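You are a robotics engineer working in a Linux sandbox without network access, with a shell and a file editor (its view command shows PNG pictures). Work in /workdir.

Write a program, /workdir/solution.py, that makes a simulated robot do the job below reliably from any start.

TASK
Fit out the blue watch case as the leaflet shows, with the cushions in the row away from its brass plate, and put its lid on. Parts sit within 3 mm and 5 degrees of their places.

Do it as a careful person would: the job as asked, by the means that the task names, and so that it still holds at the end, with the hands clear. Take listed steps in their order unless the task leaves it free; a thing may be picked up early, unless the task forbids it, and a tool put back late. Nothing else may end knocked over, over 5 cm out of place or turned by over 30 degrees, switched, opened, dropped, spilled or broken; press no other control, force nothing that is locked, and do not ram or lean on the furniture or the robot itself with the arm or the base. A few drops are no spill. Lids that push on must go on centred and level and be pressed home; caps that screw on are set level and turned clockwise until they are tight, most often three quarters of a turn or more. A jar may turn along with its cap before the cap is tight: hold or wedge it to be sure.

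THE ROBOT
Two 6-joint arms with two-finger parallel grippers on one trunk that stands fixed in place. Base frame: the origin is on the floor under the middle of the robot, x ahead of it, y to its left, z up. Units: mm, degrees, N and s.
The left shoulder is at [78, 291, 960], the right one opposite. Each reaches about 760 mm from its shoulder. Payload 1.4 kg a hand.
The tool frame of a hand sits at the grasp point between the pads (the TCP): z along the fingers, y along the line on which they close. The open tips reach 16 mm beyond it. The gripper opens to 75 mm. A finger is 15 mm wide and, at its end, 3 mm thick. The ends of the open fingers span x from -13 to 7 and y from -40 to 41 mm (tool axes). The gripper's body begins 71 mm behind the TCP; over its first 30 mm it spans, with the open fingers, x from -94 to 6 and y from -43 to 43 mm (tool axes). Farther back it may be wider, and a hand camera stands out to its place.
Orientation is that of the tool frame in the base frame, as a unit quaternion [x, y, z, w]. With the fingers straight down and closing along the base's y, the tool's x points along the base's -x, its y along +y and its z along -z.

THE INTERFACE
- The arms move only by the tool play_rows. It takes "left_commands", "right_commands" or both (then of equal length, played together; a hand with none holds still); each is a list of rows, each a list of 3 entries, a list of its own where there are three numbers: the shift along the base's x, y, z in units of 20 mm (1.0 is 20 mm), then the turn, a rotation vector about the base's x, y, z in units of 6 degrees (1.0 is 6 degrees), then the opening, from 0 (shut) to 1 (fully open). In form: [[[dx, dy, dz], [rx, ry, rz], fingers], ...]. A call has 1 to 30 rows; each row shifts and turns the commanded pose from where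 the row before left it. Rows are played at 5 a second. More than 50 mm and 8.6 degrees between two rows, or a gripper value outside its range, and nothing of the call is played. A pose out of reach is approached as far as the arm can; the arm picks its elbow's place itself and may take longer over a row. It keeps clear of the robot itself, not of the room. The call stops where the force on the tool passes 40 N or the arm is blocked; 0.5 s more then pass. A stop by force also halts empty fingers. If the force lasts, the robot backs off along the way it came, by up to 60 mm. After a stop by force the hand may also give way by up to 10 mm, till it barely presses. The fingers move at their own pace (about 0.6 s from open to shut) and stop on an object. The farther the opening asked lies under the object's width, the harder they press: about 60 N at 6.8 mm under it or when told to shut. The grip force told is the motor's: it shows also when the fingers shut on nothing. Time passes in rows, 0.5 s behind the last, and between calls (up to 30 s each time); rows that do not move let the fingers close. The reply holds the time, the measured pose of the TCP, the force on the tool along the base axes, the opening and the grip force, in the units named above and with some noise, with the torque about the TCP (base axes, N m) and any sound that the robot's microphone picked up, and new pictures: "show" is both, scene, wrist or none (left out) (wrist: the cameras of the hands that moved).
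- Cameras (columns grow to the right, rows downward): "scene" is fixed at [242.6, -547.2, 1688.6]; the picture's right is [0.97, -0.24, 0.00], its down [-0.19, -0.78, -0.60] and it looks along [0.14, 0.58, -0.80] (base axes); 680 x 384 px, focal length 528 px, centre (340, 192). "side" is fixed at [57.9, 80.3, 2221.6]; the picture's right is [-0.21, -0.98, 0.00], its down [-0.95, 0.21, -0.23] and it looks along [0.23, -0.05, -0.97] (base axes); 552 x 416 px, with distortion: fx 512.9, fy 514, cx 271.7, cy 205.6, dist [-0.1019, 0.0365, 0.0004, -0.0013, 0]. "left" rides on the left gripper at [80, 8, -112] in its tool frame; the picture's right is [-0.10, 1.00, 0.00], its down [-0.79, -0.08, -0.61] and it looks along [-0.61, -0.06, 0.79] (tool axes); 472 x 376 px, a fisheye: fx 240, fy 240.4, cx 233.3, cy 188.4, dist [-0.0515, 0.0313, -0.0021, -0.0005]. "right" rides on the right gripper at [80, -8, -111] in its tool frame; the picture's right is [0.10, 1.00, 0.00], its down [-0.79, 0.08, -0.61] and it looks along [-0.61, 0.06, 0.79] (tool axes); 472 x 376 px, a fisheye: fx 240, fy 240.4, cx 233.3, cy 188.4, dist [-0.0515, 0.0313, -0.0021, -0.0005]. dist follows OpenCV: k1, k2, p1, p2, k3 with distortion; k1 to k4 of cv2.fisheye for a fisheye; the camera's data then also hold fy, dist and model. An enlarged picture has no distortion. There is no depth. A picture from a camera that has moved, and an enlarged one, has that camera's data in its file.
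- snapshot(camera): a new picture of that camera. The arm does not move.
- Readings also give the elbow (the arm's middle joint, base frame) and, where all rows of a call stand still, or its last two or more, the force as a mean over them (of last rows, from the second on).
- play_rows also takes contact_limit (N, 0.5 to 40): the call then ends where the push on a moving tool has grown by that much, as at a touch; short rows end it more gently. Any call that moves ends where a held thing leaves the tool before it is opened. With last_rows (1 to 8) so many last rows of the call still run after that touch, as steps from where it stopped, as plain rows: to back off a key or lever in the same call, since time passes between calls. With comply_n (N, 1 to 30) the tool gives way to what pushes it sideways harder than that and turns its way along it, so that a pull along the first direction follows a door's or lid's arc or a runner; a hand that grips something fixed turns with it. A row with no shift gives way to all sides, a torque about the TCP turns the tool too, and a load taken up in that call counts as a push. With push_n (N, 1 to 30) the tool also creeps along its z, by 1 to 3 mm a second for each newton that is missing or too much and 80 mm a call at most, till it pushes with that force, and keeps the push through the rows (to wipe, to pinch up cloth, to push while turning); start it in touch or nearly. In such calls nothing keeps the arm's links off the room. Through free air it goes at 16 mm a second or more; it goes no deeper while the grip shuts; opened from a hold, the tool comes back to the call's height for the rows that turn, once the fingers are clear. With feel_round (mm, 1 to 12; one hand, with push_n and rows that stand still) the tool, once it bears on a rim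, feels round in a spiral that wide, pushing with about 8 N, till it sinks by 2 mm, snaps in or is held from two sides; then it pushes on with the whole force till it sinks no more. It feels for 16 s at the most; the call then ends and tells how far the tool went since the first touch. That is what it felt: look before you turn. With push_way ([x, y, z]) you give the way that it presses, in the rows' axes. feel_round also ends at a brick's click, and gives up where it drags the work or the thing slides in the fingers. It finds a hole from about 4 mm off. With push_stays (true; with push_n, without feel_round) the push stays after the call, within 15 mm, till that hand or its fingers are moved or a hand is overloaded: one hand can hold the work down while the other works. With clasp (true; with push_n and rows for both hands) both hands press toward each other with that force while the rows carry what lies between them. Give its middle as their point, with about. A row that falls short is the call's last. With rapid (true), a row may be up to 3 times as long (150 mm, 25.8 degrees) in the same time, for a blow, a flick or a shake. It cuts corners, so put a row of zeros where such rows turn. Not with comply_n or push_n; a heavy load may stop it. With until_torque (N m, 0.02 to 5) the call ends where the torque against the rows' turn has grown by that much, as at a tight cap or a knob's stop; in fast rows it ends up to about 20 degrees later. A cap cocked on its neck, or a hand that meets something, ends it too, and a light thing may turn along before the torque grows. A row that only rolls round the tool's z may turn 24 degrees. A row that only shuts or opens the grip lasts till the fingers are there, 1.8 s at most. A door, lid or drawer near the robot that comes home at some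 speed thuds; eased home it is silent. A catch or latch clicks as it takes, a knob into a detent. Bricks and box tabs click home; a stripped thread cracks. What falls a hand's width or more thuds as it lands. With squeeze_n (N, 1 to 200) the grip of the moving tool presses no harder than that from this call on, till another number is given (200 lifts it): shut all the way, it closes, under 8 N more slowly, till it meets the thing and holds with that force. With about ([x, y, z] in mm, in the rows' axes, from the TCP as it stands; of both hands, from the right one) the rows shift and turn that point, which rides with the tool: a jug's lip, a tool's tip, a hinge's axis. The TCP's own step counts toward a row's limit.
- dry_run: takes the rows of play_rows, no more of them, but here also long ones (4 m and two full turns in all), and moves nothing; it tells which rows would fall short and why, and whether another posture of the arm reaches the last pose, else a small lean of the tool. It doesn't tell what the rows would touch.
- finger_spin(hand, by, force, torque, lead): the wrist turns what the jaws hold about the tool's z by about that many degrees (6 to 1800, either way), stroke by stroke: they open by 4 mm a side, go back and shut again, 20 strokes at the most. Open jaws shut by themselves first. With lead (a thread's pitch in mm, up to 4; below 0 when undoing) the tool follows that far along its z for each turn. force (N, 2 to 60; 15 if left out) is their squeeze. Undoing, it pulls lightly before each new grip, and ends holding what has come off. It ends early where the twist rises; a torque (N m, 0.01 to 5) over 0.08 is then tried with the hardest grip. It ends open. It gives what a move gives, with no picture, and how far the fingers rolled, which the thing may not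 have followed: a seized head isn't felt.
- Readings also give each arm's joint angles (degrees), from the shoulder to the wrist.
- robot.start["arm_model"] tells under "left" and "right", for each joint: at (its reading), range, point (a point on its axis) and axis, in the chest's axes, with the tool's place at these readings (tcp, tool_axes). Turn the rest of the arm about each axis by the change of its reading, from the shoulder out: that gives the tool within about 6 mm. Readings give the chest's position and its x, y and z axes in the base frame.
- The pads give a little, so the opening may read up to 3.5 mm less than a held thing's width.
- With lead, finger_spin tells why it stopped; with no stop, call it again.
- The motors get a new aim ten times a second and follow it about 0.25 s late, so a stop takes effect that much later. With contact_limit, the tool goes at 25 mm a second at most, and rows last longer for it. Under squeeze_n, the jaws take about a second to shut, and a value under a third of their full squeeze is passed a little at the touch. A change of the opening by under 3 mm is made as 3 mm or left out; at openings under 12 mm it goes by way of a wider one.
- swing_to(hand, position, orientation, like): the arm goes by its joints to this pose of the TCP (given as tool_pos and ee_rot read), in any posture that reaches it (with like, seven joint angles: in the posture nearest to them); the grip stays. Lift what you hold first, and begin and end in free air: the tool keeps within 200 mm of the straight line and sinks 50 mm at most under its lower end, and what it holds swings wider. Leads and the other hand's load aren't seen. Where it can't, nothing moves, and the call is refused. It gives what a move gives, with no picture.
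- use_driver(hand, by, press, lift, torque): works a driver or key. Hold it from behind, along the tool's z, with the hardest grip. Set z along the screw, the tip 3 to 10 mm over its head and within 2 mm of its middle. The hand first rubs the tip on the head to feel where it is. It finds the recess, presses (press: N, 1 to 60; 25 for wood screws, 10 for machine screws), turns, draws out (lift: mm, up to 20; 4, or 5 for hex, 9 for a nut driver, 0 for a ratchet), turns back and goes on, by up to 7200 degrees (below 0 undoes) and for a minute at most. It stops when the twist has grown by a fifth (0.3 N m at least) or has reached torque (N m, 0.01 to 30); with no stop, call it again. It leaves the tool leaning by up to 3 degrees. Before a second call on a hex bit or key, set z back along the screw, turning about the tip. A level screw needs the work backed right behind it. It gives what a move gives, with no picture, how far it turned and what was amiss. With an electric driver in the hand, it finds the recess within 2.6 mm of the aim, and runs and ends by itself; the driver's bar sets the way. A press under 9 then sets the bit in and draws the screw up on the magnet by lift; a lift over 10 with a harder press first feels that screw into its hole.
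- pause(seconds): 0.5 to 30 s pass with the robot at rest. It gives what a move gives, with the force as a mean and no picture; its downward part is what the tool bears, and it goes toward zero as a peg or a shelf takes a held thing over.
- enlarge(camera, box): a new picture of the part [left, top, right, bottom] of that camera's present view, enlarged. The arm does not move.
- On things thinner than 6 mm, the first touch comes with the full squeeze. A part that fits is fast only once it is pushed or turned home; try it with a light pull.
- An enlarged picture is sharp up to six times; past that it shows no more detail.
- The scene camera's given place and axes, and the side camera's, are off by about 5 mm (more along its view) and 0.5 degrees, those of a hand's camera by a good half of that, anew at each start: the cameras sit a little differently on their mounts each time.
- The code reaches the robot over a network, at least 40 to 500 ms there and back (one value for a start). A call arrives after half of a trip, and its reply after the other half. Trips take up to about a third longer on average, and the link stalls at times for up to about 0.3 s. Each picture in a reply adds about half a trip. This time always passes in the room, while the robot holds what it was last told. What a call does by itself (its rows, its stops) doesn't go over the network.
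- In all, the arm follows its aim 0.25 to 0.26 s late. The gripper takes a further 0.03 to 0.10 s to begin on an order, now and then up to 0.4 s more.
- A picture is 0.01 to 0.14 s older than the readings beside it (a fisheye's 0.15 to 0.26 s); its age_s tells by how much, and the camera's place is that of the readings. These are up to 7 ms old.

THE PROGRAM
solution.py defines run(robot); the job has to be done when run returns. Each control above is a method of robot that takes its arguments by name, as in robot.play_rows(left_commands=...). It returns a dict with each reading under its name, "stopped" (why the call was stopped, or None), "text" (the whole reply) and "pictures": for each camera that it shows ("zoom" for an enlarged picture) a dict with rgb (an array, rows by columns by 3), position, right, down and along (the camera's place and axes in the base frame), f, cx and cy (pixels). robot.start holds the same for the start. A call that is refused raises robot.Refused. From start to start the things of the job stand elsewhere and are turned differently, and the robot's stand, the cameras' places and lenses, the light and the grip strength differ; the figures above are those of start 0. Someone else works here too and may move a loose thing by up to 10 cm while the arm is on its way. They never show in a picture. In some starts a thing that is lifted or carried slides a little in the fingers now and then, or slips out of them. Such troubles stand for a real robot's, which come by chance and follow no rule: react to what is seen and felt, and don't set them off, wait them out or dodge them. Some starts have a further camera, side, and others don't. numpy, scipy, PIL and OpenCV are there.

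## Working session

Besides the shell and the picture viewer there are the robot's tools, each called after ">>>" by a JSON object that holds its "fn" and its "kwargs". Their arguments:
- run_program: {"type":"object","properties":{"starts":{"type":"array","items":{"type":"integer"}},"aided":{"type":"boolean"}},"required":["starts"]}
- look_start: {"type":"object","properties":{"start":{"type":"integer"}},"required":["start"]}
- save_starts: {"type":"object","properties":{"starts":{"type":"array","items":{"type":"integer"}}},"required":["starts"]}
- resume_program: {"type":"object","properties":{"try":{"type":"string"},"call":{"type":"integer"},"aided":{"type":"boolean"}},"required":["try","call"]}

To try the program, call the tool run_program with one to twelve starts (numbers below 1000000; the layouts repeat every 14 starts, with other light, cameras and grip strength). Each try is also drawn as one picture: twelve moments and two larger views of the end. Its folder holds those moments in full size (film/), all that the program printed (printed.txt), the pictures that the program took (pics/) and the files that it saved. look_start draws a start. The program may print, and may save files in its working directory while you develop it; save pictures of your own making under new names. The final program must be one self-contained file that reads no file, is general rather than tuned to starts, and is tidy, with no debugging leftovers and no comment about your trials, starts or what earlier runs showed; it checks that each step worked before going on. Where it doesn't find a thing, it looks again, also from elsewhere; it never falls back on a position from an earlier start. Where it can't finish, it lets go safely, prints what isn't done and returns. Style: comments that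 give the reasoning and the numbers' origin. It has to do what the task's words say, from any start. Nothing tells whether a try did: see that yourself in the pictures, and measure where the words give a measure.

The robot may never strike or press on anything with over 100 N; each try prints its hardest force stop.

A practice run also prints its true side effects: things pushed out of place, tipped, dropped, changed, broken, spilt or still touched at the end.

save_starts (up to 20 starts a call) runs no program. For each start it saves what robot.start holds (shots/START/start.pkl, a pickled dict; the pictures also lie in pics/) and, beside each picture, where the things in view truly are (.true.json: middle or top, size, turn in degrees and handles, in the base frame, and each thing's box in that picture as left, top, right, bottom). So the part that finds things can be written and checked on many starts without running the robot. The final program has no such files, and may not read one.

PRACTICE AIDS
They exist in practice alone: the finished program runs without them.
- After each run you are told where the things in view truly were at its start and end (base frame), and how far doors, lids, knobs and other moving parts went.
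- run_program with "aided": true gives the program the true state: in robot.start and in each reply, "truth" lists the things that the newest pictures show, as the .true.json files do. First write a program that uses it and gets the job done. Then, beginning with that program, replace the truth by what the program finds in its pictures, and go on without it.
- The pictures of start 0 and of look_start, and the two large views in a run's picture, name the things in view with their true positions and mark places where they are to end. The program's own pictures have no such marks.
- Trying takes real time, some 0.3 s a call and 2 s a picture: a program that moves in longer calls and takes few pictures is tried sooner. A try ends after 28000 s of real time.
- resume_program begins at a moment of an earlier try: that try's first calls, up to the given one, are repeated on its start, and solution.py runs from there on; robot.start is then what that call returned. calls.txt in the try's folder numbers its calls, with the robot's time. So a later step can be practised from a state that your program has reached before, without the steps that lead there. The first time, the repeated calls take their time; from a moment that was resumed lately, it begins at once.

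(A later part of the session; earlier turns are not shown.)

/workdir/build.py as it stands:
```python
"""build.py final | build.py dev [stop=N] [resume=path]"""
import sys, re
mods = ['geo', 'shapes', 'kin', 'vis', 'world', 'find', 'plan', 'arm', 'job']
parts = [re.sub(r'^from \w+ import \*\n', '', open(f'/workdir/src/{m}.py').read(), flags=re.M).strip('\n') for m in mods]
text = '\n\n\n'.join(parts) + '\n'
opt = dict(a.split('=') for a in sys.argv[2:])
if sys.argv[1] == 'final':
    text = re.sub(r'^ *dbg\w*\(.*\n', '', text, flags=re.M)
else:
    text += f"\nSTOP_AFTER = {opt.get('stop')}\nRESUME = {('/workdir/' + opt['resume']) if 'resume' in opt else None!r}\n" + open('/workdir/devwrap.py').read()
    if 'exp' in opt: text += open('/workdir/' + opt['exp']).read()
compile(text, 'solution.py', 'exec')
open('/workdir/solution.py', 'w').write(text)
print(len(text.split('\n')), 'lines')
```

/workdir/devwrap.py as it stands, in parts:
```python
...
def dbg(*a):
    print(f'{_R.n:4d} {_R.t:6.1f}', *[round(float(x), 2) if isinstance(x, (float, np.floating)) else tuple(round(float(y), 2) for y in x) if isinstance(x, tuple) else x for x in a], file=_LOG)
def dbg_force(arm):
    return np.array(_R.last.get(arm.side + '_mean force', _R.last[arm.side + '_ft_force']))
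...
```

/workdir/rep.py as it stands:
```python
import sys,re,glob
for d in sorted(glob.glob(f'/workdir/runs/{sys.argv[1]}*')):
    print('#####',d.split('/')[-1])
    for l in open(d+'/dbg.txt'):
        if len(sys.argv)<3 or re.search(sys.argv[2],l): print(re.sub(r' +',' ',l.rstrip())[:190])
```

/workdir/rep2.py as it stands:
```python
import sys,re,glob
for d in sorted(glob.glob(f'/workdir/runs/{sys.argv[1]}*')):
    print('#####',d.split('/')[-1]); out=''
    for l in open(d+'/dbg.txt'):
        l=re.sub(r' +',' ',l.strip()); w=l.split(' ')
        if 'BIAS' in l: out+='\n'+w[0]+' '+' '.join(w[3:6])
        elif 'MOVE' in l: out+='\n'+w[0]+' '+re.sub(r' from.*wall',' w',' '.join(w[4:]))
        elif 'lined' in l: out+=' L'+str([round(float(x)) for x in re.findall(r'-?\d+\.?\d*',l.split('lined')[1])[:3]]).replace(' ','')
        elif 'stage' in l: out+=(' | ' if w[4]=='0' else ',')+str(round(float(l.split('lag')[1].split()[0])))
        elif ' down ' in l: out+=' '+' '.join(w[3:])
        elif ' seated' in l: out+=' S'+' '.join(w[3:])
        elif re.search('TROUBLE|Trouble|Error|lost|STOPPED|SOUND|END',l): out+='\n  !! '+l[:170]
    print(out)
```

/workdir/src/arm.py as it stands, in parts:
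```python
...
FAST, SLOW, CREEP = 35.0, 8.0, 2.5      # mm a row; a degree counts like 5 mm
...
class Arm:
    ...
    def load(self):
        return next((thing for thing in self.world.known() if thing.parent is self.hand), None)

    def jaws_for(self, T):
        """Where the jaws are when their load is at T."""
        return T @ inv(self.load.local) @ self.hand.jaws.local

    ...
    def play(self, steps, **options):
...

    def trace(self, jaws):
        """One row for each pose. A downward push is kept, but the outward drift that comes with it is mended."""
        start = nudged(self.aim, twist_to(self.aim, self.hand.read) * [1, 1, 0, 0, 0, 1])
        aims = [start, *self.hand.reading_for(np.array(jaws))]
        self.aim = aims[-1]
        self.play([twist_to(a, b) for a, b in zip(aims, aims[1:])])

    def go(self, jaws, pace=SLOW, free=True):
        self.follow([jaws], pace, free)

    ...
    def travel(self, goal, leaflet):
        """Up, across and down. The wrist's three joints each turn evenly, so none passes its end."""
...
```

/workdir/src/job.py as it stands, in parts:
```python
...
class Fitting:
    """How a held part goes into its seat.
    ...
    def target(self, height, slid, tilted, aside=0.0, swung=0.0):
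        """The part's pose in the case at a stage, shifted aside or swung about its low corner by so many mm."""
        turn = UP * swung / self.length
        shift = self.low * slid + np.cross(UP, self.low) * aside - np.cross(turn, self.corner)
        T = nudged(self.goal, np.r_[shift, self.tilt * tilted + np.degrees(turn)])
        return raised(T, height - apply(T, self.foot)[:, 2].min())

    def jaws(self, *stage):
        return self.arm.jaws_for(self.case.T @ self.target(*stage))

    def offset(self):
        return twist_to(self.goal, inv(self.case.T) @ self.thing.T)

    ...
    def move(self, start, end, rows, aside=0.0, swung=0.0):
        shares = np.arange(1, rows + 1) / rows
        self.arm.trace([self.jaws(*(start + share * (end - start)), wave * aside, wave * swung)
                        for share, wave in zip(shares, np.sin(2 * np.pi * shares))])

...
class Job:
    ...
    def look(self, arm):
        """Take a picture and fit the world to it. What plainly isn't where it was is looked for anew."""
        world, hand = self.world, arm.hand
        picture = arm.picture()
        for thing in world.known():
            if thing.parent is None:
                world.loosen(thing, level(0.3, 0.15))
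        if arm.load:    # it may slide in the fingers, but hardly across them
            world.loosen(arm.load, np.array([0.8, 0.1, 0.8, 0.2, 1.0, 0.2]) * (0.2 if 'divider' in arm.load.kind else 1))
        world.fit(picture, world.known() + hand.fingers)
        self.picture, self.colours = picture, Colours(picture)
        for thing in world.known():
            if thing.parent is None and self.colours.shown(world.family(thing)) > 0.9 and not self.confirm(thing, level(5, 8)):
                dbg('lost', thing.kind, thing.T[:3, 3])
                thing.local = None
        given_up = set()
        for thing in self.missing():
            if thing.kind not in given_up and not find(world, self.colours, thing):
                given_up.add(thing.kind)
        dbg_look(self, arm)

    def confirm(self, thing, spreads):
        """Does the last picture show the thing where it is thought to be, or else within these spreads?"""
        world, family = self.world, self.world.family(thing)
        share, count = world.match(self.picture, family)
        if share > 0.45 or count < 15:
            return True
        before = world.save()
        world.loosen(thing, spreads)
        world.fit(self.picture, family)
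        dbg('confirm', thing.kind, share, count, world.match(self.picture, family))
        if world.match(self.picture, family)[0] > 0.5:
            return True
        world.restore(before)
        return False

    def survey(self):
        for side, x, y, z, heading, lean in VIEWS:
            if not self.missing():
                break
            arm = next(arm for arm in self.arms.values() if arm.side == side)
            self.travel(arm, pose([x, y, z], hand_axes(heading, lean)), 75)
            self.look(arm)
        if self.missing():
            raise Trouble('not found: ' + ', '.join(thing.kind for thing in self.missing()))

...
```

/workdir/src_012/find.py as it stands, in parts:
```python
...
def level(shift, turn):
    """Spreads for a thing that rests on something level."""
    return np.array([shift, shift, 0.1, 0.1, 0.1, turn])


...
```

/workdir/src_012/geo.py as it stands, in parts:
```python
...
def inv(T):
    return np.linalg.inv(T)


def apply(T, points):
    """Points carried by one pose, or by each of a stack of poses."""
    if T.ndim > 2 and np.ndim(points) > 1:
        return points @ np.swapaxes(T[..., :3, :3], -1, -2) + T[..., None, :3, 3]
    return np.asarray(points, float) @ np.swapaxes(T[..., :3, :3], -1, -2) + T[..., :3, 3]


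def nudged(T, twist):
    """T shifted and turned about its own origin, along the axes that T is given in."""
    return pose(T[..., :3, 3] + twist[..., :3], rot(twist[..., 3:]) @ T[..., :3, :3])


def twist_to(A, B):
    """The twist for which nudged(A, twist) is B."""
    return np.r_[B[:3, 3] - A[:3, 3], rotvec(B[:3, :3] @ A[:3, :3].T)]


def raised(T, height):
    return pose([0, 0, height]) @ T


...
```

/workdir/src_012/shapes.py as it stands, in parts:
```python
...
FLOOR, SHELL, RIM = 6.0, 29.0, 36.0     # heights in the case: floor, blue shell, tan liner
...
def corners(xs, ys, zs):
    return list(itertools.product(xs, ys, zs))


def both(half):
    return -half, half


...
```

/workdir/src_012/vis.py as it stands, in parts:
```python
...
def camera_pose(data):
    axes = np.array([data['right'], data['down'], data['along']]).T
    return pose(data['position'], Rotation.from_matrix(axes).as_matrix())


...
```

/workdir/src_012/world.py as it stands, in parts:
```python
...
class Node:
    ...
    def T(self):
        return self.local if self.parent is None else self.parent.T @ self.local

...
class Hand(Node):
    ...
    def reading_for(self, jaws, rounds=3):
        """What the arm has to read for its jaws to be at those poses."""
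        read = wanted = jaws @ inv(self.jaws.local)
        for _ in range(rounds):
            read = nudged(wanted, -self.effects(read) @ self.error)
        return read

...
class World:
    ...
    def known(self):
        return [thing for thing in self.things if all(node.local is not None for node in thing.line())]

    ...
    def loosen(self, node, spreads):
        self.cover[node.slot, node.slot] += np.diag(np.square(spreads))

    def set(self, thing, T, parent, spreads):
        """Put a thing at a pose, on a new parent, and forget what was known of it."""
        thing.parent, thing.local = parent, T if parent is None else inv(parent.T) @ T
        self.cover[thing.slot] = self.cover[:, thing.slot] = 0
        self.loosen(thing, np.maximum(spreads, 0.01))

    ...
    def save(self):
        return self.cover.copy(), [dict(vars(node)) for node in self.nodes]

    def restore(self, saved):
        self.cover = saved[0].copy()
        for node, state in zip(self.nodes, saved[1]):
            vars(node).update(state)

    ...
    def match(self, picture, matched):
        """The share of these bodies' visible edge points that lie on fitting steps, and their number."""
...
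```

```bash
cd /workdir && python3 - <<'EOF'
import json,glob
f=sorted(glob.glob('shots/4/pics/*scene*.true.json'))[0]
print(json.load(open(f))['things'][:2])
import pickle
st=pickle.load(open('shots/4/start.pkl','rb')); print({k:(v if k!='rgb' else v.shape) for k,v in st['pictures']['scene'].items()})
C=pickle.load(open('runs/014_start9/calls.pkl','rb')); print(C[61][3]['text']); print([k for k in C[61][3]])
EOF
python3 - <<'EOF'
import os; os.chdir('/workdir')
a=open('src/arm.py').read()
s=a.index("    def trace(self"); e=a.index("    def go(self")
a=a[:s]+'''    def press(self, jaws, force):
        """One row for each pose, while the tool sinks wherever it can. The poses' common height doesn't matter."""
        aims = self.hand.reading_for(np.array(jaws))
        aims = [self.hand.read, *raised(aims, self.hand.read[2, 3] - aims[0, 2, 3])]
        self.play([twist_to(a, b) for a, b in zip(aims, aims[1:])], push_n=force, push_way=[0, 0, -1])
        self.aim = self.hand.read

'''+a[e:]
open('src/arm.py','w').write(a)

j=open('src/job.py').read()
s=j.index("        for thing in world.known():\n            if thing.parent is None and self.colours.shown"); e=j.index("        given_up = set()")
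j=j[:s]+'''        for thing in world.known():
            if thing.parent is None and not self.confirm(thing):
                dbg('lost', thing.kind, thing.T[:3, 3])
                thing.local = None
'''+j[e:]
s=j.index("    def confirm(self"); e=j.index("    def survey(self")
j=j[:s]+'''    def confirm(self, thing):
        """Follow a thing that has been nudged. False if the last picture should show it there, but doesn't."""
        world, family = self.world, self.world.family(thing)
        shown = self.colours.shown(family)
        share, count = world.match(self.picture, family)
        if shown < 0.5 or share > 0.7 or count < 15:
            return True
        before = world.save()
        world.loosen(thing, level(6, 8 if thing.shape.high[0] < 40 else 2))
        world.fit(self.picture, family)
        dbg('confirm', thing.kind, shown, share, count, world.match(self.picture, family))
        if world.match(self.picture, family)[0] > max(share + 0.1, 0.5):
            return True
        world.restore(before)
        return shown < 0.9 or share > 0.3

'''+j[e:]
open('src/job.py','w').write(j)
EOF
cat > exp2.py <<'EOF'

def zoom(job, tag):
    d = _R.start['pictures']['scene']
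    P = apply(inv(camera_pose(d)), apply(job.case.T, np.array(corners(both(135), both(70), (0, 60)))))
    uv = P[:, :2] / P[:, 2:] * d['f'] + [d['cx'], d['cy']]
    size = d['rgb'].shape[1::-1]
    r = _R.enlarge(camera='scene', box=[int(x) for x in (*np.clip(uv.min(0), 0, size), *np.clip(uv.max(0), 0, size))])
    cv2.imwrite(f'z{_R.n:04d}.jpg', np.asarray(r['pictures']['zoom']['rgb'])[..., ::-1])

def _seat(self, arm, move):
    thing, world = move.thing, self.world
    self.travel(arm, arm.jaws_for(self.case.T @ raised(move.goal, RIM + 28 - move.goal[2, 3])))
    self.look(arm)
    for bias in [(0,0,0),(0,2.5,0),(0,-2.5,0),(2,0,0),(-2,0,0),(0,0,0.7),(0,0,-0.7),(0,0,0),(0,0,0)]:
        goal = nudged(move.goal, np.array([bias[0], bias[1], 0, 0, 0, bias[2]]))
        fit = Fitting(self.case, arm, goal)
        dbg('BIAS', bias, fit.low)
        arm.go(fit.jaws(RIM + 13, 0, 1))
        self.look(arm)
        arm.go(fit.jaws(41, 0, 1), SLOW / 2)
        dbg('  lined', twist_to(fit.jaws(41, 0, 1), arm.hand.jaws.T))
        def heights():
            P = apply(inv(self.case.T) @ thing.T, fit.foot); s = P @ fit.low
            return P[s > 0, 2].mean(), P[s < 0, 2].mean()
        slid, what, entered, h = 0, 'first', False, 41
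        poses = [fit.jaws(h, 0, 1)] * 3
        for k in range(7):
            t0 = _R.t
            arm.press(poses, 3)
            lo, hi = heights()
            dbg('  push', what, round(lo), round(hi), 'slid', slid, twist_to(fit.target(lo, 0, 1), inv(self.case.T) @ thing.T), dbg_force(arm), 'dt', _R.t - t0)
            if bias == (0,0,0) and k == 0: dbg(_R.last['text'])
            if hi < 25 and lo < 12:
                entered = True; break
            sh = np.arange(1, 15) / 14; wv = np.sin(2 * np.pi * sh); s0 = slid
            if lo > 32.5: what, aside, swung = 'sway', 6, 0
            elif lo > 25.5: what, aside, swung, slid = 'draw', 0, 0, slid - 2.5
            else: what, aside, swung, slid = 'swing', 0, 4.5, slid + (3.5 if what != 'swing' else 1)
            poses = [fit.jaws(lo, s0 + (slid - s0) * min(2 * s, 1), 1, aside * w, swung * w) for s, w in zip(sh, wv)]
        if entered:
            arm.press([fit.jaws(6, slid, 1 - s) for s in np.linspace(0, 1, 6)], 3)
        else: zoom(self, '')
        world.loosen(self.case, level(4, 1))
        self.look(arm)
        fit = Fitting(self.case, arm, move.goal)
        dbg('  down', entered, fit.offset())
        arm.go(raised(arm.hand.jaws.T, 55 - fit.offset()[2]))
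        world.loosen(self.case, level(2, 0.5))
        self.look(arm)
    raise SystemExit
Job.seat = _seat
EOF
sed -i "s/        elif ' down ' in l/        elif ' push ' in l: out+=f' {w[3]}:{w[4]}\/{w[5]}'\n        elif ' down ' in l/" rep2.py
python3 build.py dev exp=exp2.py
```

```text
[{'name': 'watch case', 'centre': [521.0, 208.0, 758.0], 'size': [253.0, 134.0, 36.0], 'yaw': -101.0, 'tilt': 0, 'foot_top_z': [740.0, 776.0], 'box': [310, 135, 419, 242]}, {'name': 'long divider', 'centre': [367.0, 223.0, 762.0], 'size': [242.0, 4.0, 28.0], 'yaw': -96.0, 'tilt': 0, 'foot_top_z': [748.0, 776.0], 'box': [275, 178, 340, 261]}]
{'position': array([ -23.9, -299.5, 1717. ]), 'right': array([ 0.7403, -0.6723,  0.    ]), 'down': array([-0.5384, -0.593 , -0.5987]), 'along': array([ 0.4025,  0.4432, -0.801 ]), 'f': 527.5, 'cx': 340.0, 'cy': 192.0, 'age_s': 0.111, 'rgb': (384, 680, 3)}
t: 112.7
left_tool_pos: [268.4, 450.2, 981.7]
left_ee_rot: [-0.24, 0.971, 0.01, -0.016]
left_ft_force: [-0.8, -0.1, -0.3]
left_torque: [-0.01, -0.03, 0.0]
left_finger_gap: 16.2
left_gripper_force: 0.1
left_joint angles: [-33.7, 7.5, 0.0, 96.5, 77.4, 91.6, -5.9]
left_elbow: [105.0, 329.9, 1222.0]
right_tool_pos: [512.2, -40.9, 803.4]
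right_ee_rot: [-0.669, 0.709, 0.138, 0.174]
right_ft_force: [0.5, -0.8, 4.3]
right_torque: [-0.21, 0.06, -0.02]
right_finger_gap: 3.4
right_gripper_force: 58.4
right_joint angles: [27.1, 54.8, 0.0, 64.7, 44.9, 69.3, -56.6]
right_elbow: [269.9, -192.1, 1112.0]
right joints allow a turn about the tool's z of: [180.0, -60.0]
chest position: [0.0, 0.0, 959.9]
chest axes: [[1.0, 0.0, 0.0001], [0.0, 1.0, 0.0], [-0.0001, 0.0, 1.0]]
['stopped', 'text', 't', 'left_tool_pos', 'left_ee_rot', 'left_ft_force', 'left_torque', 'left_finger_gap', 'left_gripper_force', 'left_joint angles', 'left_elbow', 'right_tool_pos', 'right_ee_rot', 'right_ft_force', 'right_torque', 'right_finger_gap', 'right_gripper_force', 'right_joint angles', 'right_elbow', "right joints allow a turn about the tool's z of", 'chest position', 'chest axes']
1611 lines
```

>>> {"fn": "run_program", "kwargs": {"starts": [4,5,9,2]}}

```text
start 4: the program ran to its end; ended at 266 s after 150 calls; force stops 0; side effects: case long is still touched; picture: runs/015_start4/film.png
truly, at the start (base frame, mm): watch case middle [521.0, 208.0, 758.0], turned -101.0 degrees; long divider middle [367.0, 223.0, 762.0], turned -96.0 degrees; short divider middle [335.0, 226.0, 762.0], turned -96.0 degrees; short divider middle [303.0, 230.0, 762.0], turned -96.0 degrees; short divider middle [272.0, 233.0, 762.0], turned -96.0 degrees; watch cushion middle [472.0, -166.0, 761.0], turned 14.0 degrees; watch cushion middle [308.0, -23.0, 761.0], turned 1.0 degrees; watch cushion middle [580.0, -147.0, 761.0], turned -15.0 degrees; watch cushion middle [702.0, -46.0, 761.0], turned 158.0 degrees; ring roll middle [295.0, 68.0, 760.0], turned -151.0 degrees; ring roll middle [565.0, 13.0, 760.0], turned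 92.0 degrees; ring roll middle [578.0, -59.0, 760.0], turned -11.0 degrees; cufflink pad middle [431.0, 17.0, 760.0], turned -13.0 degrees; stud coffer middle [432.0, -73.0, 761.0], turned -74.0 degrees; case lid middle [450.0, 498.0, 767.0], turned 151.0 degrees; divider holder middle [319.0, 228.0, 749.0], turned -96.0 degrees
truly, at the end (base frame, mm): watch case middle [522.0, 229.0, 758.0], turned -102.0 degrees; long divider middle [517.0, 204.0, 802.0], turned -102.0 degrees; short divider middle [334.0, 226.0, 762.0], turned -97.0 degrees; short divider middle [302.0, 230.0, 762.0], turned -97.0 degrees; short divider middle [270.0, 234.0, 762.0], turned -97.0 degrees; watch cushion middle [472.0, -166.0, 761.0], turned 14.0 degrees; watch cushion middle [308.0, -23.0, 761.0], turned 1.0 degrees; watch cushion middle [580.0, -147.0, 761.0], turned -15.0 degrees; watch cushion middle [702.0, -46.0, 761.0], turned 158.0 degrees; ring roll middle [295.0, 68.0, 760.0], turned -151.0 degrees; ring roll middle [565.0, 13.0, 760.0], turned 92.0 degrees; ring roll middle [578.0, -59.0, 760.0], turned -11.0 degrees; cufflink pad middle [431.0, 17.0, 760.0], turned -13.0 degrees; stud coffer middle [432.0, -73.0, 761.0], turned -74.0 degrees; case lid middle [450.0, 498.0, 767.0], turned 151.0 degrees; divider holder middle [318.0, 228.0, 749.0], turned -97.0 degrees

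start 5: the program ran to its end; ended at 349 s after 192 calls; force stops 0; side effects: case long is still touched; picture: runs/015_start5/film.png
truly, at the start (base frame, mm): watch case middle [593.0, 111.0, 758.0], turned -90.0 degrees; long divider middle [483.0, 108.0, 762.0], turned -96.0 degrees; short divider middle [451.0, 112.0, 762.0], turned -96.0 degrees; short divider middle [419.0, 115.0, 762.0], turned -96.0 degrees; short divider middle [387.0, 118.0, 762.0], turned -96.0 degrees; watch cushion middle [546.0, -63.0, 761.0], turned -9.0 degrees; watch cushion middle [463.0, -127.0, 761.0], turned -143.0 degrees; watch cushion middle [675.0, -96.0, 761.0], turned 152.0 degrees; watch cushion middle [673.0, -191.0, 761.0], turned 176.0 degrees; ring roll middle [410.0, -247.0, 760.0], turned -41.0 degrees; ring roll middle [535.0, -138.0, 760.0], turned -13.0 degrees; ring roll middle [651.0, -269.0, 760.0], turned -65.0 degrees; cufflink pad middle [413.0, -40.0, 760.0], turned -153.0 degrees; stud coffer middle [491.0, -230.0, 761.0], turned 148.0 degrees; case lid middle [541.0, 408.0, 767.0], turned 29.0 degrees; divider holder middle [435.0, 113.0, 749.0], turned -96.0 degrees
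truly, at the end (base frame, mm): watch case middle [564.0, 201.0, 758.0], turned -83.0 degrees; long divider middle [566.0, 200.0, 808.0], turned -83.0 degrees; short divider middle [451.0, 112.0, 762.0], turned -96.0 degrees; short divider middle [419.0, 115.0, 762.0], turned -96.0 degrees; short divider middle [387.0, 118.0, 762.0], turned -96.0 degrees; watch cushion middle [546.0, -63.0, 761.0], turned -9.0 degrees; watch cushion middle [463.0, -127.0, 761.0], turned -143.0 degrees; watch cushion middle [675.0, -96.0, 761.0], turned 152.0 degrees; watch cushion middle [673.0, -191.0, 761.0], turned 176.0 degrees; ring roll middle [410.0, -247.0, 760.0], turned -41.0 degrees; ring roll middle [535.0, -138.0, 760.0], turned -13.0 degrees; ring roll middle [651.0, -269.0, 760.0], turned -65.0 degrees; cufflink pad middle [413.0, -40.0, 760.0], turned -153.0 degrees; stud coffer middle [491.0, -230.0, 761.0], turned 148.0 degrees; case lid middle [536.0, 418.0, 767.0], turned 25.0 degrees; divider holder middle [435.0, 113.0, 749.0], turned -96.0 degrees

start 9: the program ran to its end; ended at 360 s after 188 calls; force stops 0; side effects: case long is still touched; picture: runs/015_start9/film.png
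truly, at the start (base frame, mm): watch case middle [569.0, 21.0, 758.0], turned -94.0 degrees; long divider middle [423.0, 56.0, 762.0], turned -103.0 degrees; short divider middle [392.0, 63.0, 762.0], turned -103.0 degrees; short divider middle [361.0, 71.0, 762.0], turned -103.0 degrees; short divider middle [329.0, 78.0, 762.0], turned -103.0 degrees; watch cushion middle [479.0, -155.0, 761.0], turned -82.0 degrees; watch cushion middle [370.0, -341.0, 761.0], turned 172.0 degrees; watch cushion middle [621.0, -164.0, 761.0], turned 144.0 degrees; watch cushion middle [568.0, -253.0, 761.0], turned -85.0 degrees; ring roll middle [375.0, -182.0, 760.0], turned -78.0 degrees; ring roll middle [564.0, -346.0, 760.0], turned -30.0 degrees; ring roll middle [664.0, -342.0, 760.0], turned 129.0 degrees; cufflink pad middle [336.0, -96.0, 760.0], turned 18.0 degrees; stud coffer middle [370.0, -247.0, 761.0], turned -14.0 degrees; case lid middle [485.0, 311.0, 767.0], turned 21.0 degrees; divider holder middle [376.0, 67.0, 749.0], turned -103.0 degrees
truly, at the end (base frame, mm): watch case middle [479.0, -18.0, 758.0], turned -96.0 degrees; long divider middle [478.0, 6.0, 792.0], turned -97.0 degrees; short divider middle [377.0, 64.0, 762.0], turned -97.0 degrees; short divider middle [345.0, 68.0, 762.0], turned -97.0 degrees; short divider middle [313.0, 72.0, 762.0], turned -97.0 degrees; watch cushion middle [473.0, -172.0, 761.0], turned -97.0 degrees; watch cushion middle [370.0, -341.0, 761.0], turned 172.0 degrees; watch cushion middle [621.0, -164.0, 761.0], turned 144.0 degrees; watch cushion middle [568.0, -253.0, 761.0], turned -85.0 degrees; ring roll middle [375.0, -182.0, 760.0], turned -78.0 degrees; ring roll middle [564.0, -346.0, 760.0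], turned -30.0 degrees; ring roll middle [664.0, -342.0, 760.0], turned 129.0 degrees; cufflink pad middle [336.0, -96.0, 760.0], turned 18.0 degrees; stud coffer middle [370.0, -247.0, 761.0], turned -14.0 degrees; case lid middle [485.0, 311.0, 767.0], turned 21.0 degrees; divider holder middle [360.0, 66.0, 749.0], turned -97.0 degrees

start 2: the program ran to its end; ended at 337 s after 181 calls; force stops 0; side effects: case long is still touched; picture: runs/015_start2/film.png
truly, at the start (base frame, mm): watch case middle [545.0, 114.0, 758.0], turned -89.0 degrees; long divider middle [447.0, 154.0, 762.0], turned -91.0 degrees; short divider middle [415.0, 154.0, 762.0], turned -91.0 degrees; short divider middle [383.0, 155.0, 762.0], turned -91.0 degrees; short divider middle [351.0, 155.0, 762.0], turned -91.0 degrees; watch cushion middle [492.0, -57.0, 761.0], turned 99.0 degrees; watch cushion middle [720.0, -190.0, 761.0], turned -82.0 degrees; watch cushion middle [628.0, -76.0, 761.0], turned -93.0 degrees; watch cushion middle [479.0, -243.0, 761.0], turned -119.0 degrees; ring roll middle [640.0, -245.0, 760.0], turned -19.0 degrees; ring roll middle [451.0, -129.0, 760.0], turned 175.0 degrees; ring roll middle [569.0, -198.0, 760.0], turned -94.0 degrees; cufflink pad middle [344.0, -58.0, 760.0], turned -177.0 degrees; stud coffer middle [333.0, -246.0, 761.0], turned 16.0 degrees; case lid middle [541.0, 407.0, 767.0], turned -4.0 degrees; divider holder middle [399.0, 154.0, 749.0], turned -91.0 degrees
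truly, at the end (base frame, mm): watch case middle [537.0, 111.0, 758.0], turned -81.0 degrees; long divider middle [538.0, 112.0, 807.0], turned -81.0 degrees; short divider middle [408.0, 154.0, 762.0], turned -88.0 degrees; short divider middle [376.0, 152.0, 762.0], turned -88.0 degrees; short divider middle [344.0, 151.0, 762.0], turned -88.0 degrees; watch cushion middle [492.0, -57.0, 761.0], turned 99.0 degrees; watch cushion middle [720.0, -190.0, 761.0], turned -82.0 degrees; watch cushion middle [628.0, -76.0, 761.0], turned -93.0 degrees; watch cushion middle [479.0, -243.0, 761.0], turned -119.0 degrees; ring roll middle [640.0, -245.0, 760.0], turned -19.0 degrees; ring roll middle [451.0, -129.0, 760.0], turned 175.0 degrees; ring roll middle [569.0, -198.0, 760.0], turned -94.0 degrees; cufflink pad middle [344.0, -58.0, 760.0], turned -177.0 degrees; stud coffer middle [333.0, -246.0, 761.0], turned 16.0 degrees; case lid middle [541.0, 407.0, 767.0], turned -4.0 degrees; divider holder middle [392.0, 153.0, 749.0], turned -88.0 degrees
```

```bash
cd /workdir; python3 rep2.py 015; python3 rep.py 015_start9 | sed -n '/BIAS/,$p' | grep -v -E "^(left|right|chest|t:)" | head -40 | cut -c1-170
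```

```text
##### 015_start2

9 case left lean 20 seat None cost -16.95 w 29 down at [-2.7 -6.3 0.6 -0.3 0.4 -1.3]
23 long divider left lean 20 seat 0 cost 0.42 w 64
35 (0.0, 0.0, 0.0) L[0,0,0] first:35/49 sway:21/37 swing:21/37 swing:19/37 swing:19/37 swing:19/38 swing:19/37 False [ 0.6 0.1 23.2 0.3 4.6 0. ]
53 (0.0, 2.5, 0.0) L[0,1,-1] first:34/47 sway:29/46 draw:29/45 draw:30/43 draw:30/44 draw:30/44 draw:31/44 False [-10.7 4.2 32.1 0.1 3.3 -0.3]
70 (0.0, -2.5, 0.0)
  !! 73 131.7 lost case [602.9 195.2 740. ] L[1,3,0] first:36/49 sway:35/48 sway:35/48 sway:34/47 sway:34/46 sway:33/46 sway:32/48 False [ 0.2 -5.6 33.9 -0.4 3.1 0.4]
90 (2.0, 0.0, 0.0) L[-2,0,1] first:36/50 sway:27/40 draw:26/38 draw:26/38 draw:26/38 draw:16/40 swing:14/39 False [-11.2 -3.4 20.9 -1.6 6.3 -0.3]
107 (-2.0, 0.0, 0.0) L[-2,1,-3] first:30/44 draw:16/31 swing:5/21 True [-0.5 -0.2 0.3 -0.4 1. -0. ]
121 (0.0, 0.0, 0.7) L[-1,1,-1] first:35/50 sway:12/30 swing:4/20 True [ 0.1 -0.2 0.5 -0.3 0.8 -0. ]
134 (0.0, 0.0, -0.7) L[0,-1,2] first:36/50 sway:34/48 sway:34/47 sway:33/47 sway:33/46 sway:32/46 draw:31/46 False [ 0.8 -2.1 33.5 -0.4 2.8 -0.6]
151 (0.0, 0.0, 0.0) L[-1,0,1] first:34/48 sway:33/46 sway:32/45 draw:32/46 draw:32/44 draw:32/43 draw:11/34 False [-18.6 0.4 17.1 0.9 5.3 0.4]
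169 (0.0, 0.0, 0.0) L[0,0,2] first:35/48 sway:4/18 True [-0.8 -0.1 0.9 -0. 1.7 0.1]
  !! 181 337.1 END wall 782
##### 015_start4

12 long divider left lean 10 seat 0 cost 0.05 w 44
24 (0.0, 0.0, 0.0) L[-1,0,-1] first:32/47 draw:6/20 True [-0.7 0.5 0.6 0.3 -0.2 0.1]
37 (0.0, 2.5, 0.0) L[-1,0,0] first:34/49 sway:13/30 swing:9/29 swing:8/28 swing:8/27 swing:9/26 swing:10/24 True [-5.6 2.4 10.8 0.5 -0.6 -0.7]
55 (0.0, -2.5, 0.0) L[0,1,1] first:36/51 sway:14/28 swing:14/24 swing:13/25 swing:13/27 swing:12/27 swing:12/27 False [-7. -0.2 13.9 0.3 -3.4 0.1]
72 (2.0, 0.0, 0.0) L[0,0,0] first:34/48 sway:12/24 True [-0.5 0.9 11.5 0.4 -1.9 -0.1]
84 (-2.0, 0.0, 0.0) L[0,0,-1] first:31/45 draw:12/26 swing:12/23 True [-3.4 0.5 11.1 -0. -1.9 0.2]
97 (0.0, 0.0, 0.7) L[-1,1,0] first:33/48 sway:12/26 swing:12/23 True [-1.7 0.2 11.3 0.3 -2.4 0.3]
111 (0.0, 0.0, -0.7) L[-1,1,-1] first:31/46 draw:10/24 True [ 0.4 1.3 11.1 0.6 -1.5 -0.3]
123 (0.0, 0.0, 0.0) L[-1,1,-1] first:34/49 sway:13/25 swing:12/22 True [-4.4 1.1 11. 0.5 -2.2 -0.3]
136 (0.0, 0.0, 0.0) L[-3,2,-2] first:29/43 draw:11/25 swing:11/22 True [-3.1 0.5 11.3 0.2 -2.5 -0.3]
  !! 150 265.9 END wall 646
##### 015_start5

14 case left lean 10 seat None cost -15.24 w 47
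  !! 17 38.8 lost case [585.6 110.7 740. ]
  !! 17 38.8 TROUBLE the case has been moved
19 case left lean 28 seat None cost -101.86 w 64 down at [ 2.3 -2.2 0.9 -0.2 -0.7 -0.1]
  !! 32 65.9 lost cushion [747.3 669.5 740. ]
44 long divider left lean 28 seat 0 cost 1.48 w 132
57 (0.0, 0.0, 0.0) L[1,0,2] first:33/49 sway:4/19 True [-0.7 -0.2 1.2 -0.8 1.3 -0. ]
69 (0.0, 2.5, 0.0) L[1,2,0] first:33/49 sway:4/20 True [-0.6 -0.1 0.3 -1.1 1.2 0.1]
82 (0.0, -2.5, 0.0) L[-2,1,-6] first:33/48 sway:33/47 sway:33/46 sway:32/46 draw:32/45 draw:32/45 draw:31/43 False [-1.7 -3.3 32.3 -0.1 2.4 0.4]
100 (2.0, 0.0, 0.0) L[0,-1,2] first:42/56 sway:25/38 swing:23/38 swing:24/39 swing:23/38 swing:23/37 swing:23/37 False [ 8.5 0.3 26. -0.4 2.9 0.1]
118 (-2.0, 0.0, 0.0) L[-1,1,-2] first:34/48 sway:13/32 swing:11/30 swing:7/27 swing:6/24 True [-0.4 0.5 -0. 0.2 -0.4 0.2]
133 (0.0, 0.0, 0.7) L[0,0,0] first:36/49 sway:15/35 swing:13/33 swing:11/30 swing:10/28 swing:10/27 swing:9/26 False [-1.3 -1.3 14.7 -0.5 5.6 0.4]
150 (0.0, 0.0, -0.7) L[1,0,3] first:36/50 sway:5/20 True [-0.7 0.1 0.2 -0.4 0. -0.2]
165 (0.0, 0.0, 0.0) L[0,0,0] first:33/46 sway:4/20 True [-0.7 0.1 0.2 -0.5 0.3 -0.2]
179 (0.0, 0.0, 0.0) L[-2,1,-2] first:32/47 draw:4/19 True [-1.2 0.1 -1.7 0.2 -0.6 -0.1]
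  !! 192 348.5 END wall 751
##### 015_start9

12 case left lean 20 seat None cost -13.07 w 44 down at [ 2.5 4.3 0.4 -0.1 0.1 0.8]
25 long divider right lean 28 seat 0 cost 0.91 w 77
38 (0.0, 0.0, 0.0) L[1,1,3] first:35/49 sway:17/36 swing:15/35 swing:14/35 swing:5/10 True [-0. 0.4 -0.2 -0.7 0.2 -0.3]
54 (0.0, 2.5, 0.0) L[-1,0,2] first:35/50 sway:35/51 sway:34/49 sway:34/49 sway:34/49 sway:34/47 sway:34/48 False [ 2.1 4.1 35.4 0.4 3.1 0. ]
72 (0.0, -2.5, 0.0) L[1,0,0] first:36/52 sway:4/19 True [-0.8 0.5 0.2 0. 0.8 -0.1]
85 (2.0, 0.0, 0.0) L[0,2,3] first:36/49 sway:27/42 draw:26/40 draw:26/39 draw:26/36 draw:25/36 swing:24/37 False [ 1.9 2. 25. 0.3 2.1 -0.8]
102 (-2.0, 0.0, 0.0) L[-2,1,0] first:34/48 sway:12/32 swing:9/31 swing:8/28 swing:8/28 swing:8/27 swing:9/25 False [-5.4 1.2 13.2 0.3 4.5 0.6]
119 (0.0, 0.0, 0.7) L[-1,0,-1] first:37/53 sway:19/38 swing:17/38 swing:17/38 swing:14/27 swing:12/26 swing:10/25 False [10.9 1. 12.2 -0.7 4.3 0.2]
138 (0.0, 0.0, -0.7) L[-1,0,0] first:33/46 sway:15/36 swing:14/36 swing:15/35 swing:13/25 swing:11/24 True [12.3 -0.3 13.3 -1.4 2.3 -0.5]
154 (0.0, 0.0, 0.0) L[0,0,-1] first:33/47 sway:8/28 swing:8/27 swing:7/26 swing:7/26 swing:7/26 swing:8/24 True [ 8.3 1.1 14.3 -0.1 1.8 0.5]
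172 (0.0, 0.0, 0.0) L[-2,0,-2] first:34/50 sway:15/35 swing:15/35 swing:14/34 swing:14/24 swing:10/24 True [ 7.2 1.1 14.5 -0.7 1.7 0.5]
  !! 188 359.4 END wall 814
 38 75.4 BIAS (0.0, 0.0, 0.0) [1. 0. 0.]
 42 80.7 lined [ 1.3 0.9 2.8 0. -0. -0.1]
 43 81.9 push first 35 49 slid 0 [ 0.1 0.4 0.3 0.1 0.1 -0.1] [ 0.4 0.3 -0.2] dt 1.2
 43 81.9 t: 81.9
 44 85.3 push sway 17 36 slid 0 [-2.8 1.7 2.3 0.4 1.1 -0.3] [-2.9 -1.2 0.9] dt 3.4
 45 88.8 push swing 15 35 slid 3.5 [-2.9 3.4 3.1 0.2 1.5 0.1] [-2. -0.6 2.7] dt 3.5
 46 92.2 push swing 14 35 slid 4.5 [-2.2 3. 3.2 0.7 1.5 0.4] [1.8 1.4 2.5] dt 3.4
 47 95.7 push swing 5 10 slid 5.5 [11.3 -2.2 -4.3 0.2 -2. 0.4] [-1.5 -0.2 3.6] dt 3.5
 51 99.8 down True [-0. 0.4 -0.2 -0.7 0.2 -0.3]
 54 104.2 BIAS (0.0, 2.5, 0.0) [1. 0. 0.]
 58 110.1 lined [-0.8 -0. 1.9 -0.2 -0.1 -0.4]
 59 111.3 push first 35 50 slid 0 [-0.2 0.1 0.3 0. 0.1 0.1] [-1. -0.1 0.4] dt 1.2
 60 114.8 push sway 35 51 slid 0 [-1. 3.9 1.4 1. 0.7 -0.1] [-1.7 -0.9 2.8] dt 3.5
 61 118.4 push sway 34 49 slid 0 [-0. 3.8 0.2 0.6 0.1 -0. ] [-3. -1.8 3.4] dt 3.6
 62 121.8 push sway 34 49 slid 0 [-1.6 1.8 0.5 0.7 0.3 0.3] [-1.7 -0.7 1.2] dt 3.4
 63 125.3 push sway 34 49 slid 0 [-1.1 2. 0.6 0.6 0.3 0.1] [-0.5 -0.4 3.4] dt 3.5
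 64 128.7 push sway 34 47 slid 0 [-0.2 0.7 -0.2 0.2 -0.1 0.1] [ 0.1 -1.1 2.5] dt 3.4
 65 132.1 push sway 34 48 slid 0 [-0.8 -0.5 -0.1 0.1 -0.1 0.2] [-1. -0.6 2.6] dt 3.4
 69 134.6 down False [ 2.1 4.1 35.4 0.4 3.1 0. ]
 72 138.1 BIAS (0.0, -2.5, 0.0) [1. 0. 0.]
 77 144.4 lined [ 0.7 0.2 -0.5 0.3 -0.4 0. ]
 78 145.7 push first 36 52 slid 0 [-0.9 1.7 0.8 0.5 0.4 -0.1] [ 0.1 -0.1 0.3] dt 1.3
 79 149.1 push sway 4 19 slid 0 [-0.1 3.2 0.5 0.8 0.2 -0.3] [-3.1 -1.4 0.2] dt 3.4
 82 152.1 down True [-0.8 0.5 0.2 0. 0.8 -0.1]
 85 156.4 BIAS (2.0, 0.0, 0.0) [1. 0. 0.]
 89 162.1 lined [ 0.4 1.5 3.1 -0. -0.2 0.1]
 90 163.4 push first 36 49 slid 0 [ 0.5 0.2 -0.2 -0.3 -0.1 0. ] [0. 0.3 0.2] dt 1.3
 91 166.8 push sway 27 42 slid 0 [ 0.1 0.5 0.4 0.5 0.2 -0.2] [-2.1 -1. 2.3] dt 3.4
 92 170.2 push draw 26 40 slid -2.5 [-0.7 0.5 -0.2 -0.2 -0.1 -0.2] [-1.1 -0.5 3.6] dt 3.4
 93 173.7 push draw 26 39 slid -5.0 [-2.4 0.3 -0.7 -0.2 -0.3 -0.3] [-1.6 -1.2 3.8] dt 3.5
 94 177.1 push draw 26 36 slid -7.5 [-3.5 0.4 -1.7 0.1 -0.8 -0.4] [-0.7 -1.7 3.5] dt 3.4
 95 180.6 push draw 25 36 slid -10.0 [-4.7 1.1 -1.7 -0.1 -0.8 -0.5] [-1.3 -2.7 3.7] dt 3.5
 96 184.0 push swing 24 37 slid -6.5 [-7.9 0.8 -0.8 0.3 -0.4 -0.1] [-1.9 -2.2 3.1] dt 3.4
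 99 185.3 down False [ 1.9 2. 25. 0.3 2.1 -0.8]
 102 189.0 BIAS (-2.0, 0.0, 0.0) [1. 0. 0.]
 106 194.1 lined [-1.8 1. 0.2 -0.1 0.1 0.1]
 107 195.4 push first 34 48 slid 0 [-1.1 0.6 0.1 0.3 0. -0. ] [0.2 0. 0.3] dt 1.3
 108 198.8 push sway 12 32 slid 0 [-4.6 2.9 2.9 0.7 1.4 0.3] [-0.4 -1.4 1.4] dt 3.4
 109 202.2 push swing 9 31 slid 3.5 [-3.6 3.9 4.1 0.4 1.9 0.4] [ 0.2 -0.7 1.8] dt 3.4
 110 205.7 push swing 8 28 slid 4.5 [-2.4 2.5 3. 0.5 1.4 0.4] [-3.4 -0.8 3.4] dt 3.5
```

```bash
cd /workdir && wc -l src/*.py && cat build.py
```

```text
  124 src/arm.py
  131 src/find.py
   76 src/geo.py
  297 src/job.py
   35 src/kin.py
  265 src/plan.py
  148 src/shapes.py
  190 src/vis.py
  211 src/world.py
 1477 total
"""build.py final | build.py dev [stop=N] [resume=path]"""
import sys, re
mods = ['geo', 'shapes', 'kin', 'vis', 'world', 'find', 'plan', 'arm', 'job']
parts = [re.sub(r'^from \w+ import \*\n', '', open(f'/workdir/src/{m}.py').read(), flags=re.M).strip('\n') for m in mods]
text = '\n\n\n'.join(parts) + '\n'
opt = dict(a.split('=') for a in sys.argv[2:])
if sys.argv[1] == 'final':
    text = re.sub(r'^ *dbg\w*\(.*\n', '', text, flags=re.M)
else:
    text += f"\nSTOP_AFTER = {opt.get('stop')}\nRESUME = {('/workdir/' + opt['resume']) if 'resume' in opt else None!r}\n" + open('/workdir/devwrap.py').read()
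    if 'exp' in opt: text += open('/workdir/' + opt['exp']).read()
compile(text, 'solution.py', 'exec')
open('/workdir/solution.py', 'w').write(text)
print(len(text.split('\n')), 'lines')
```

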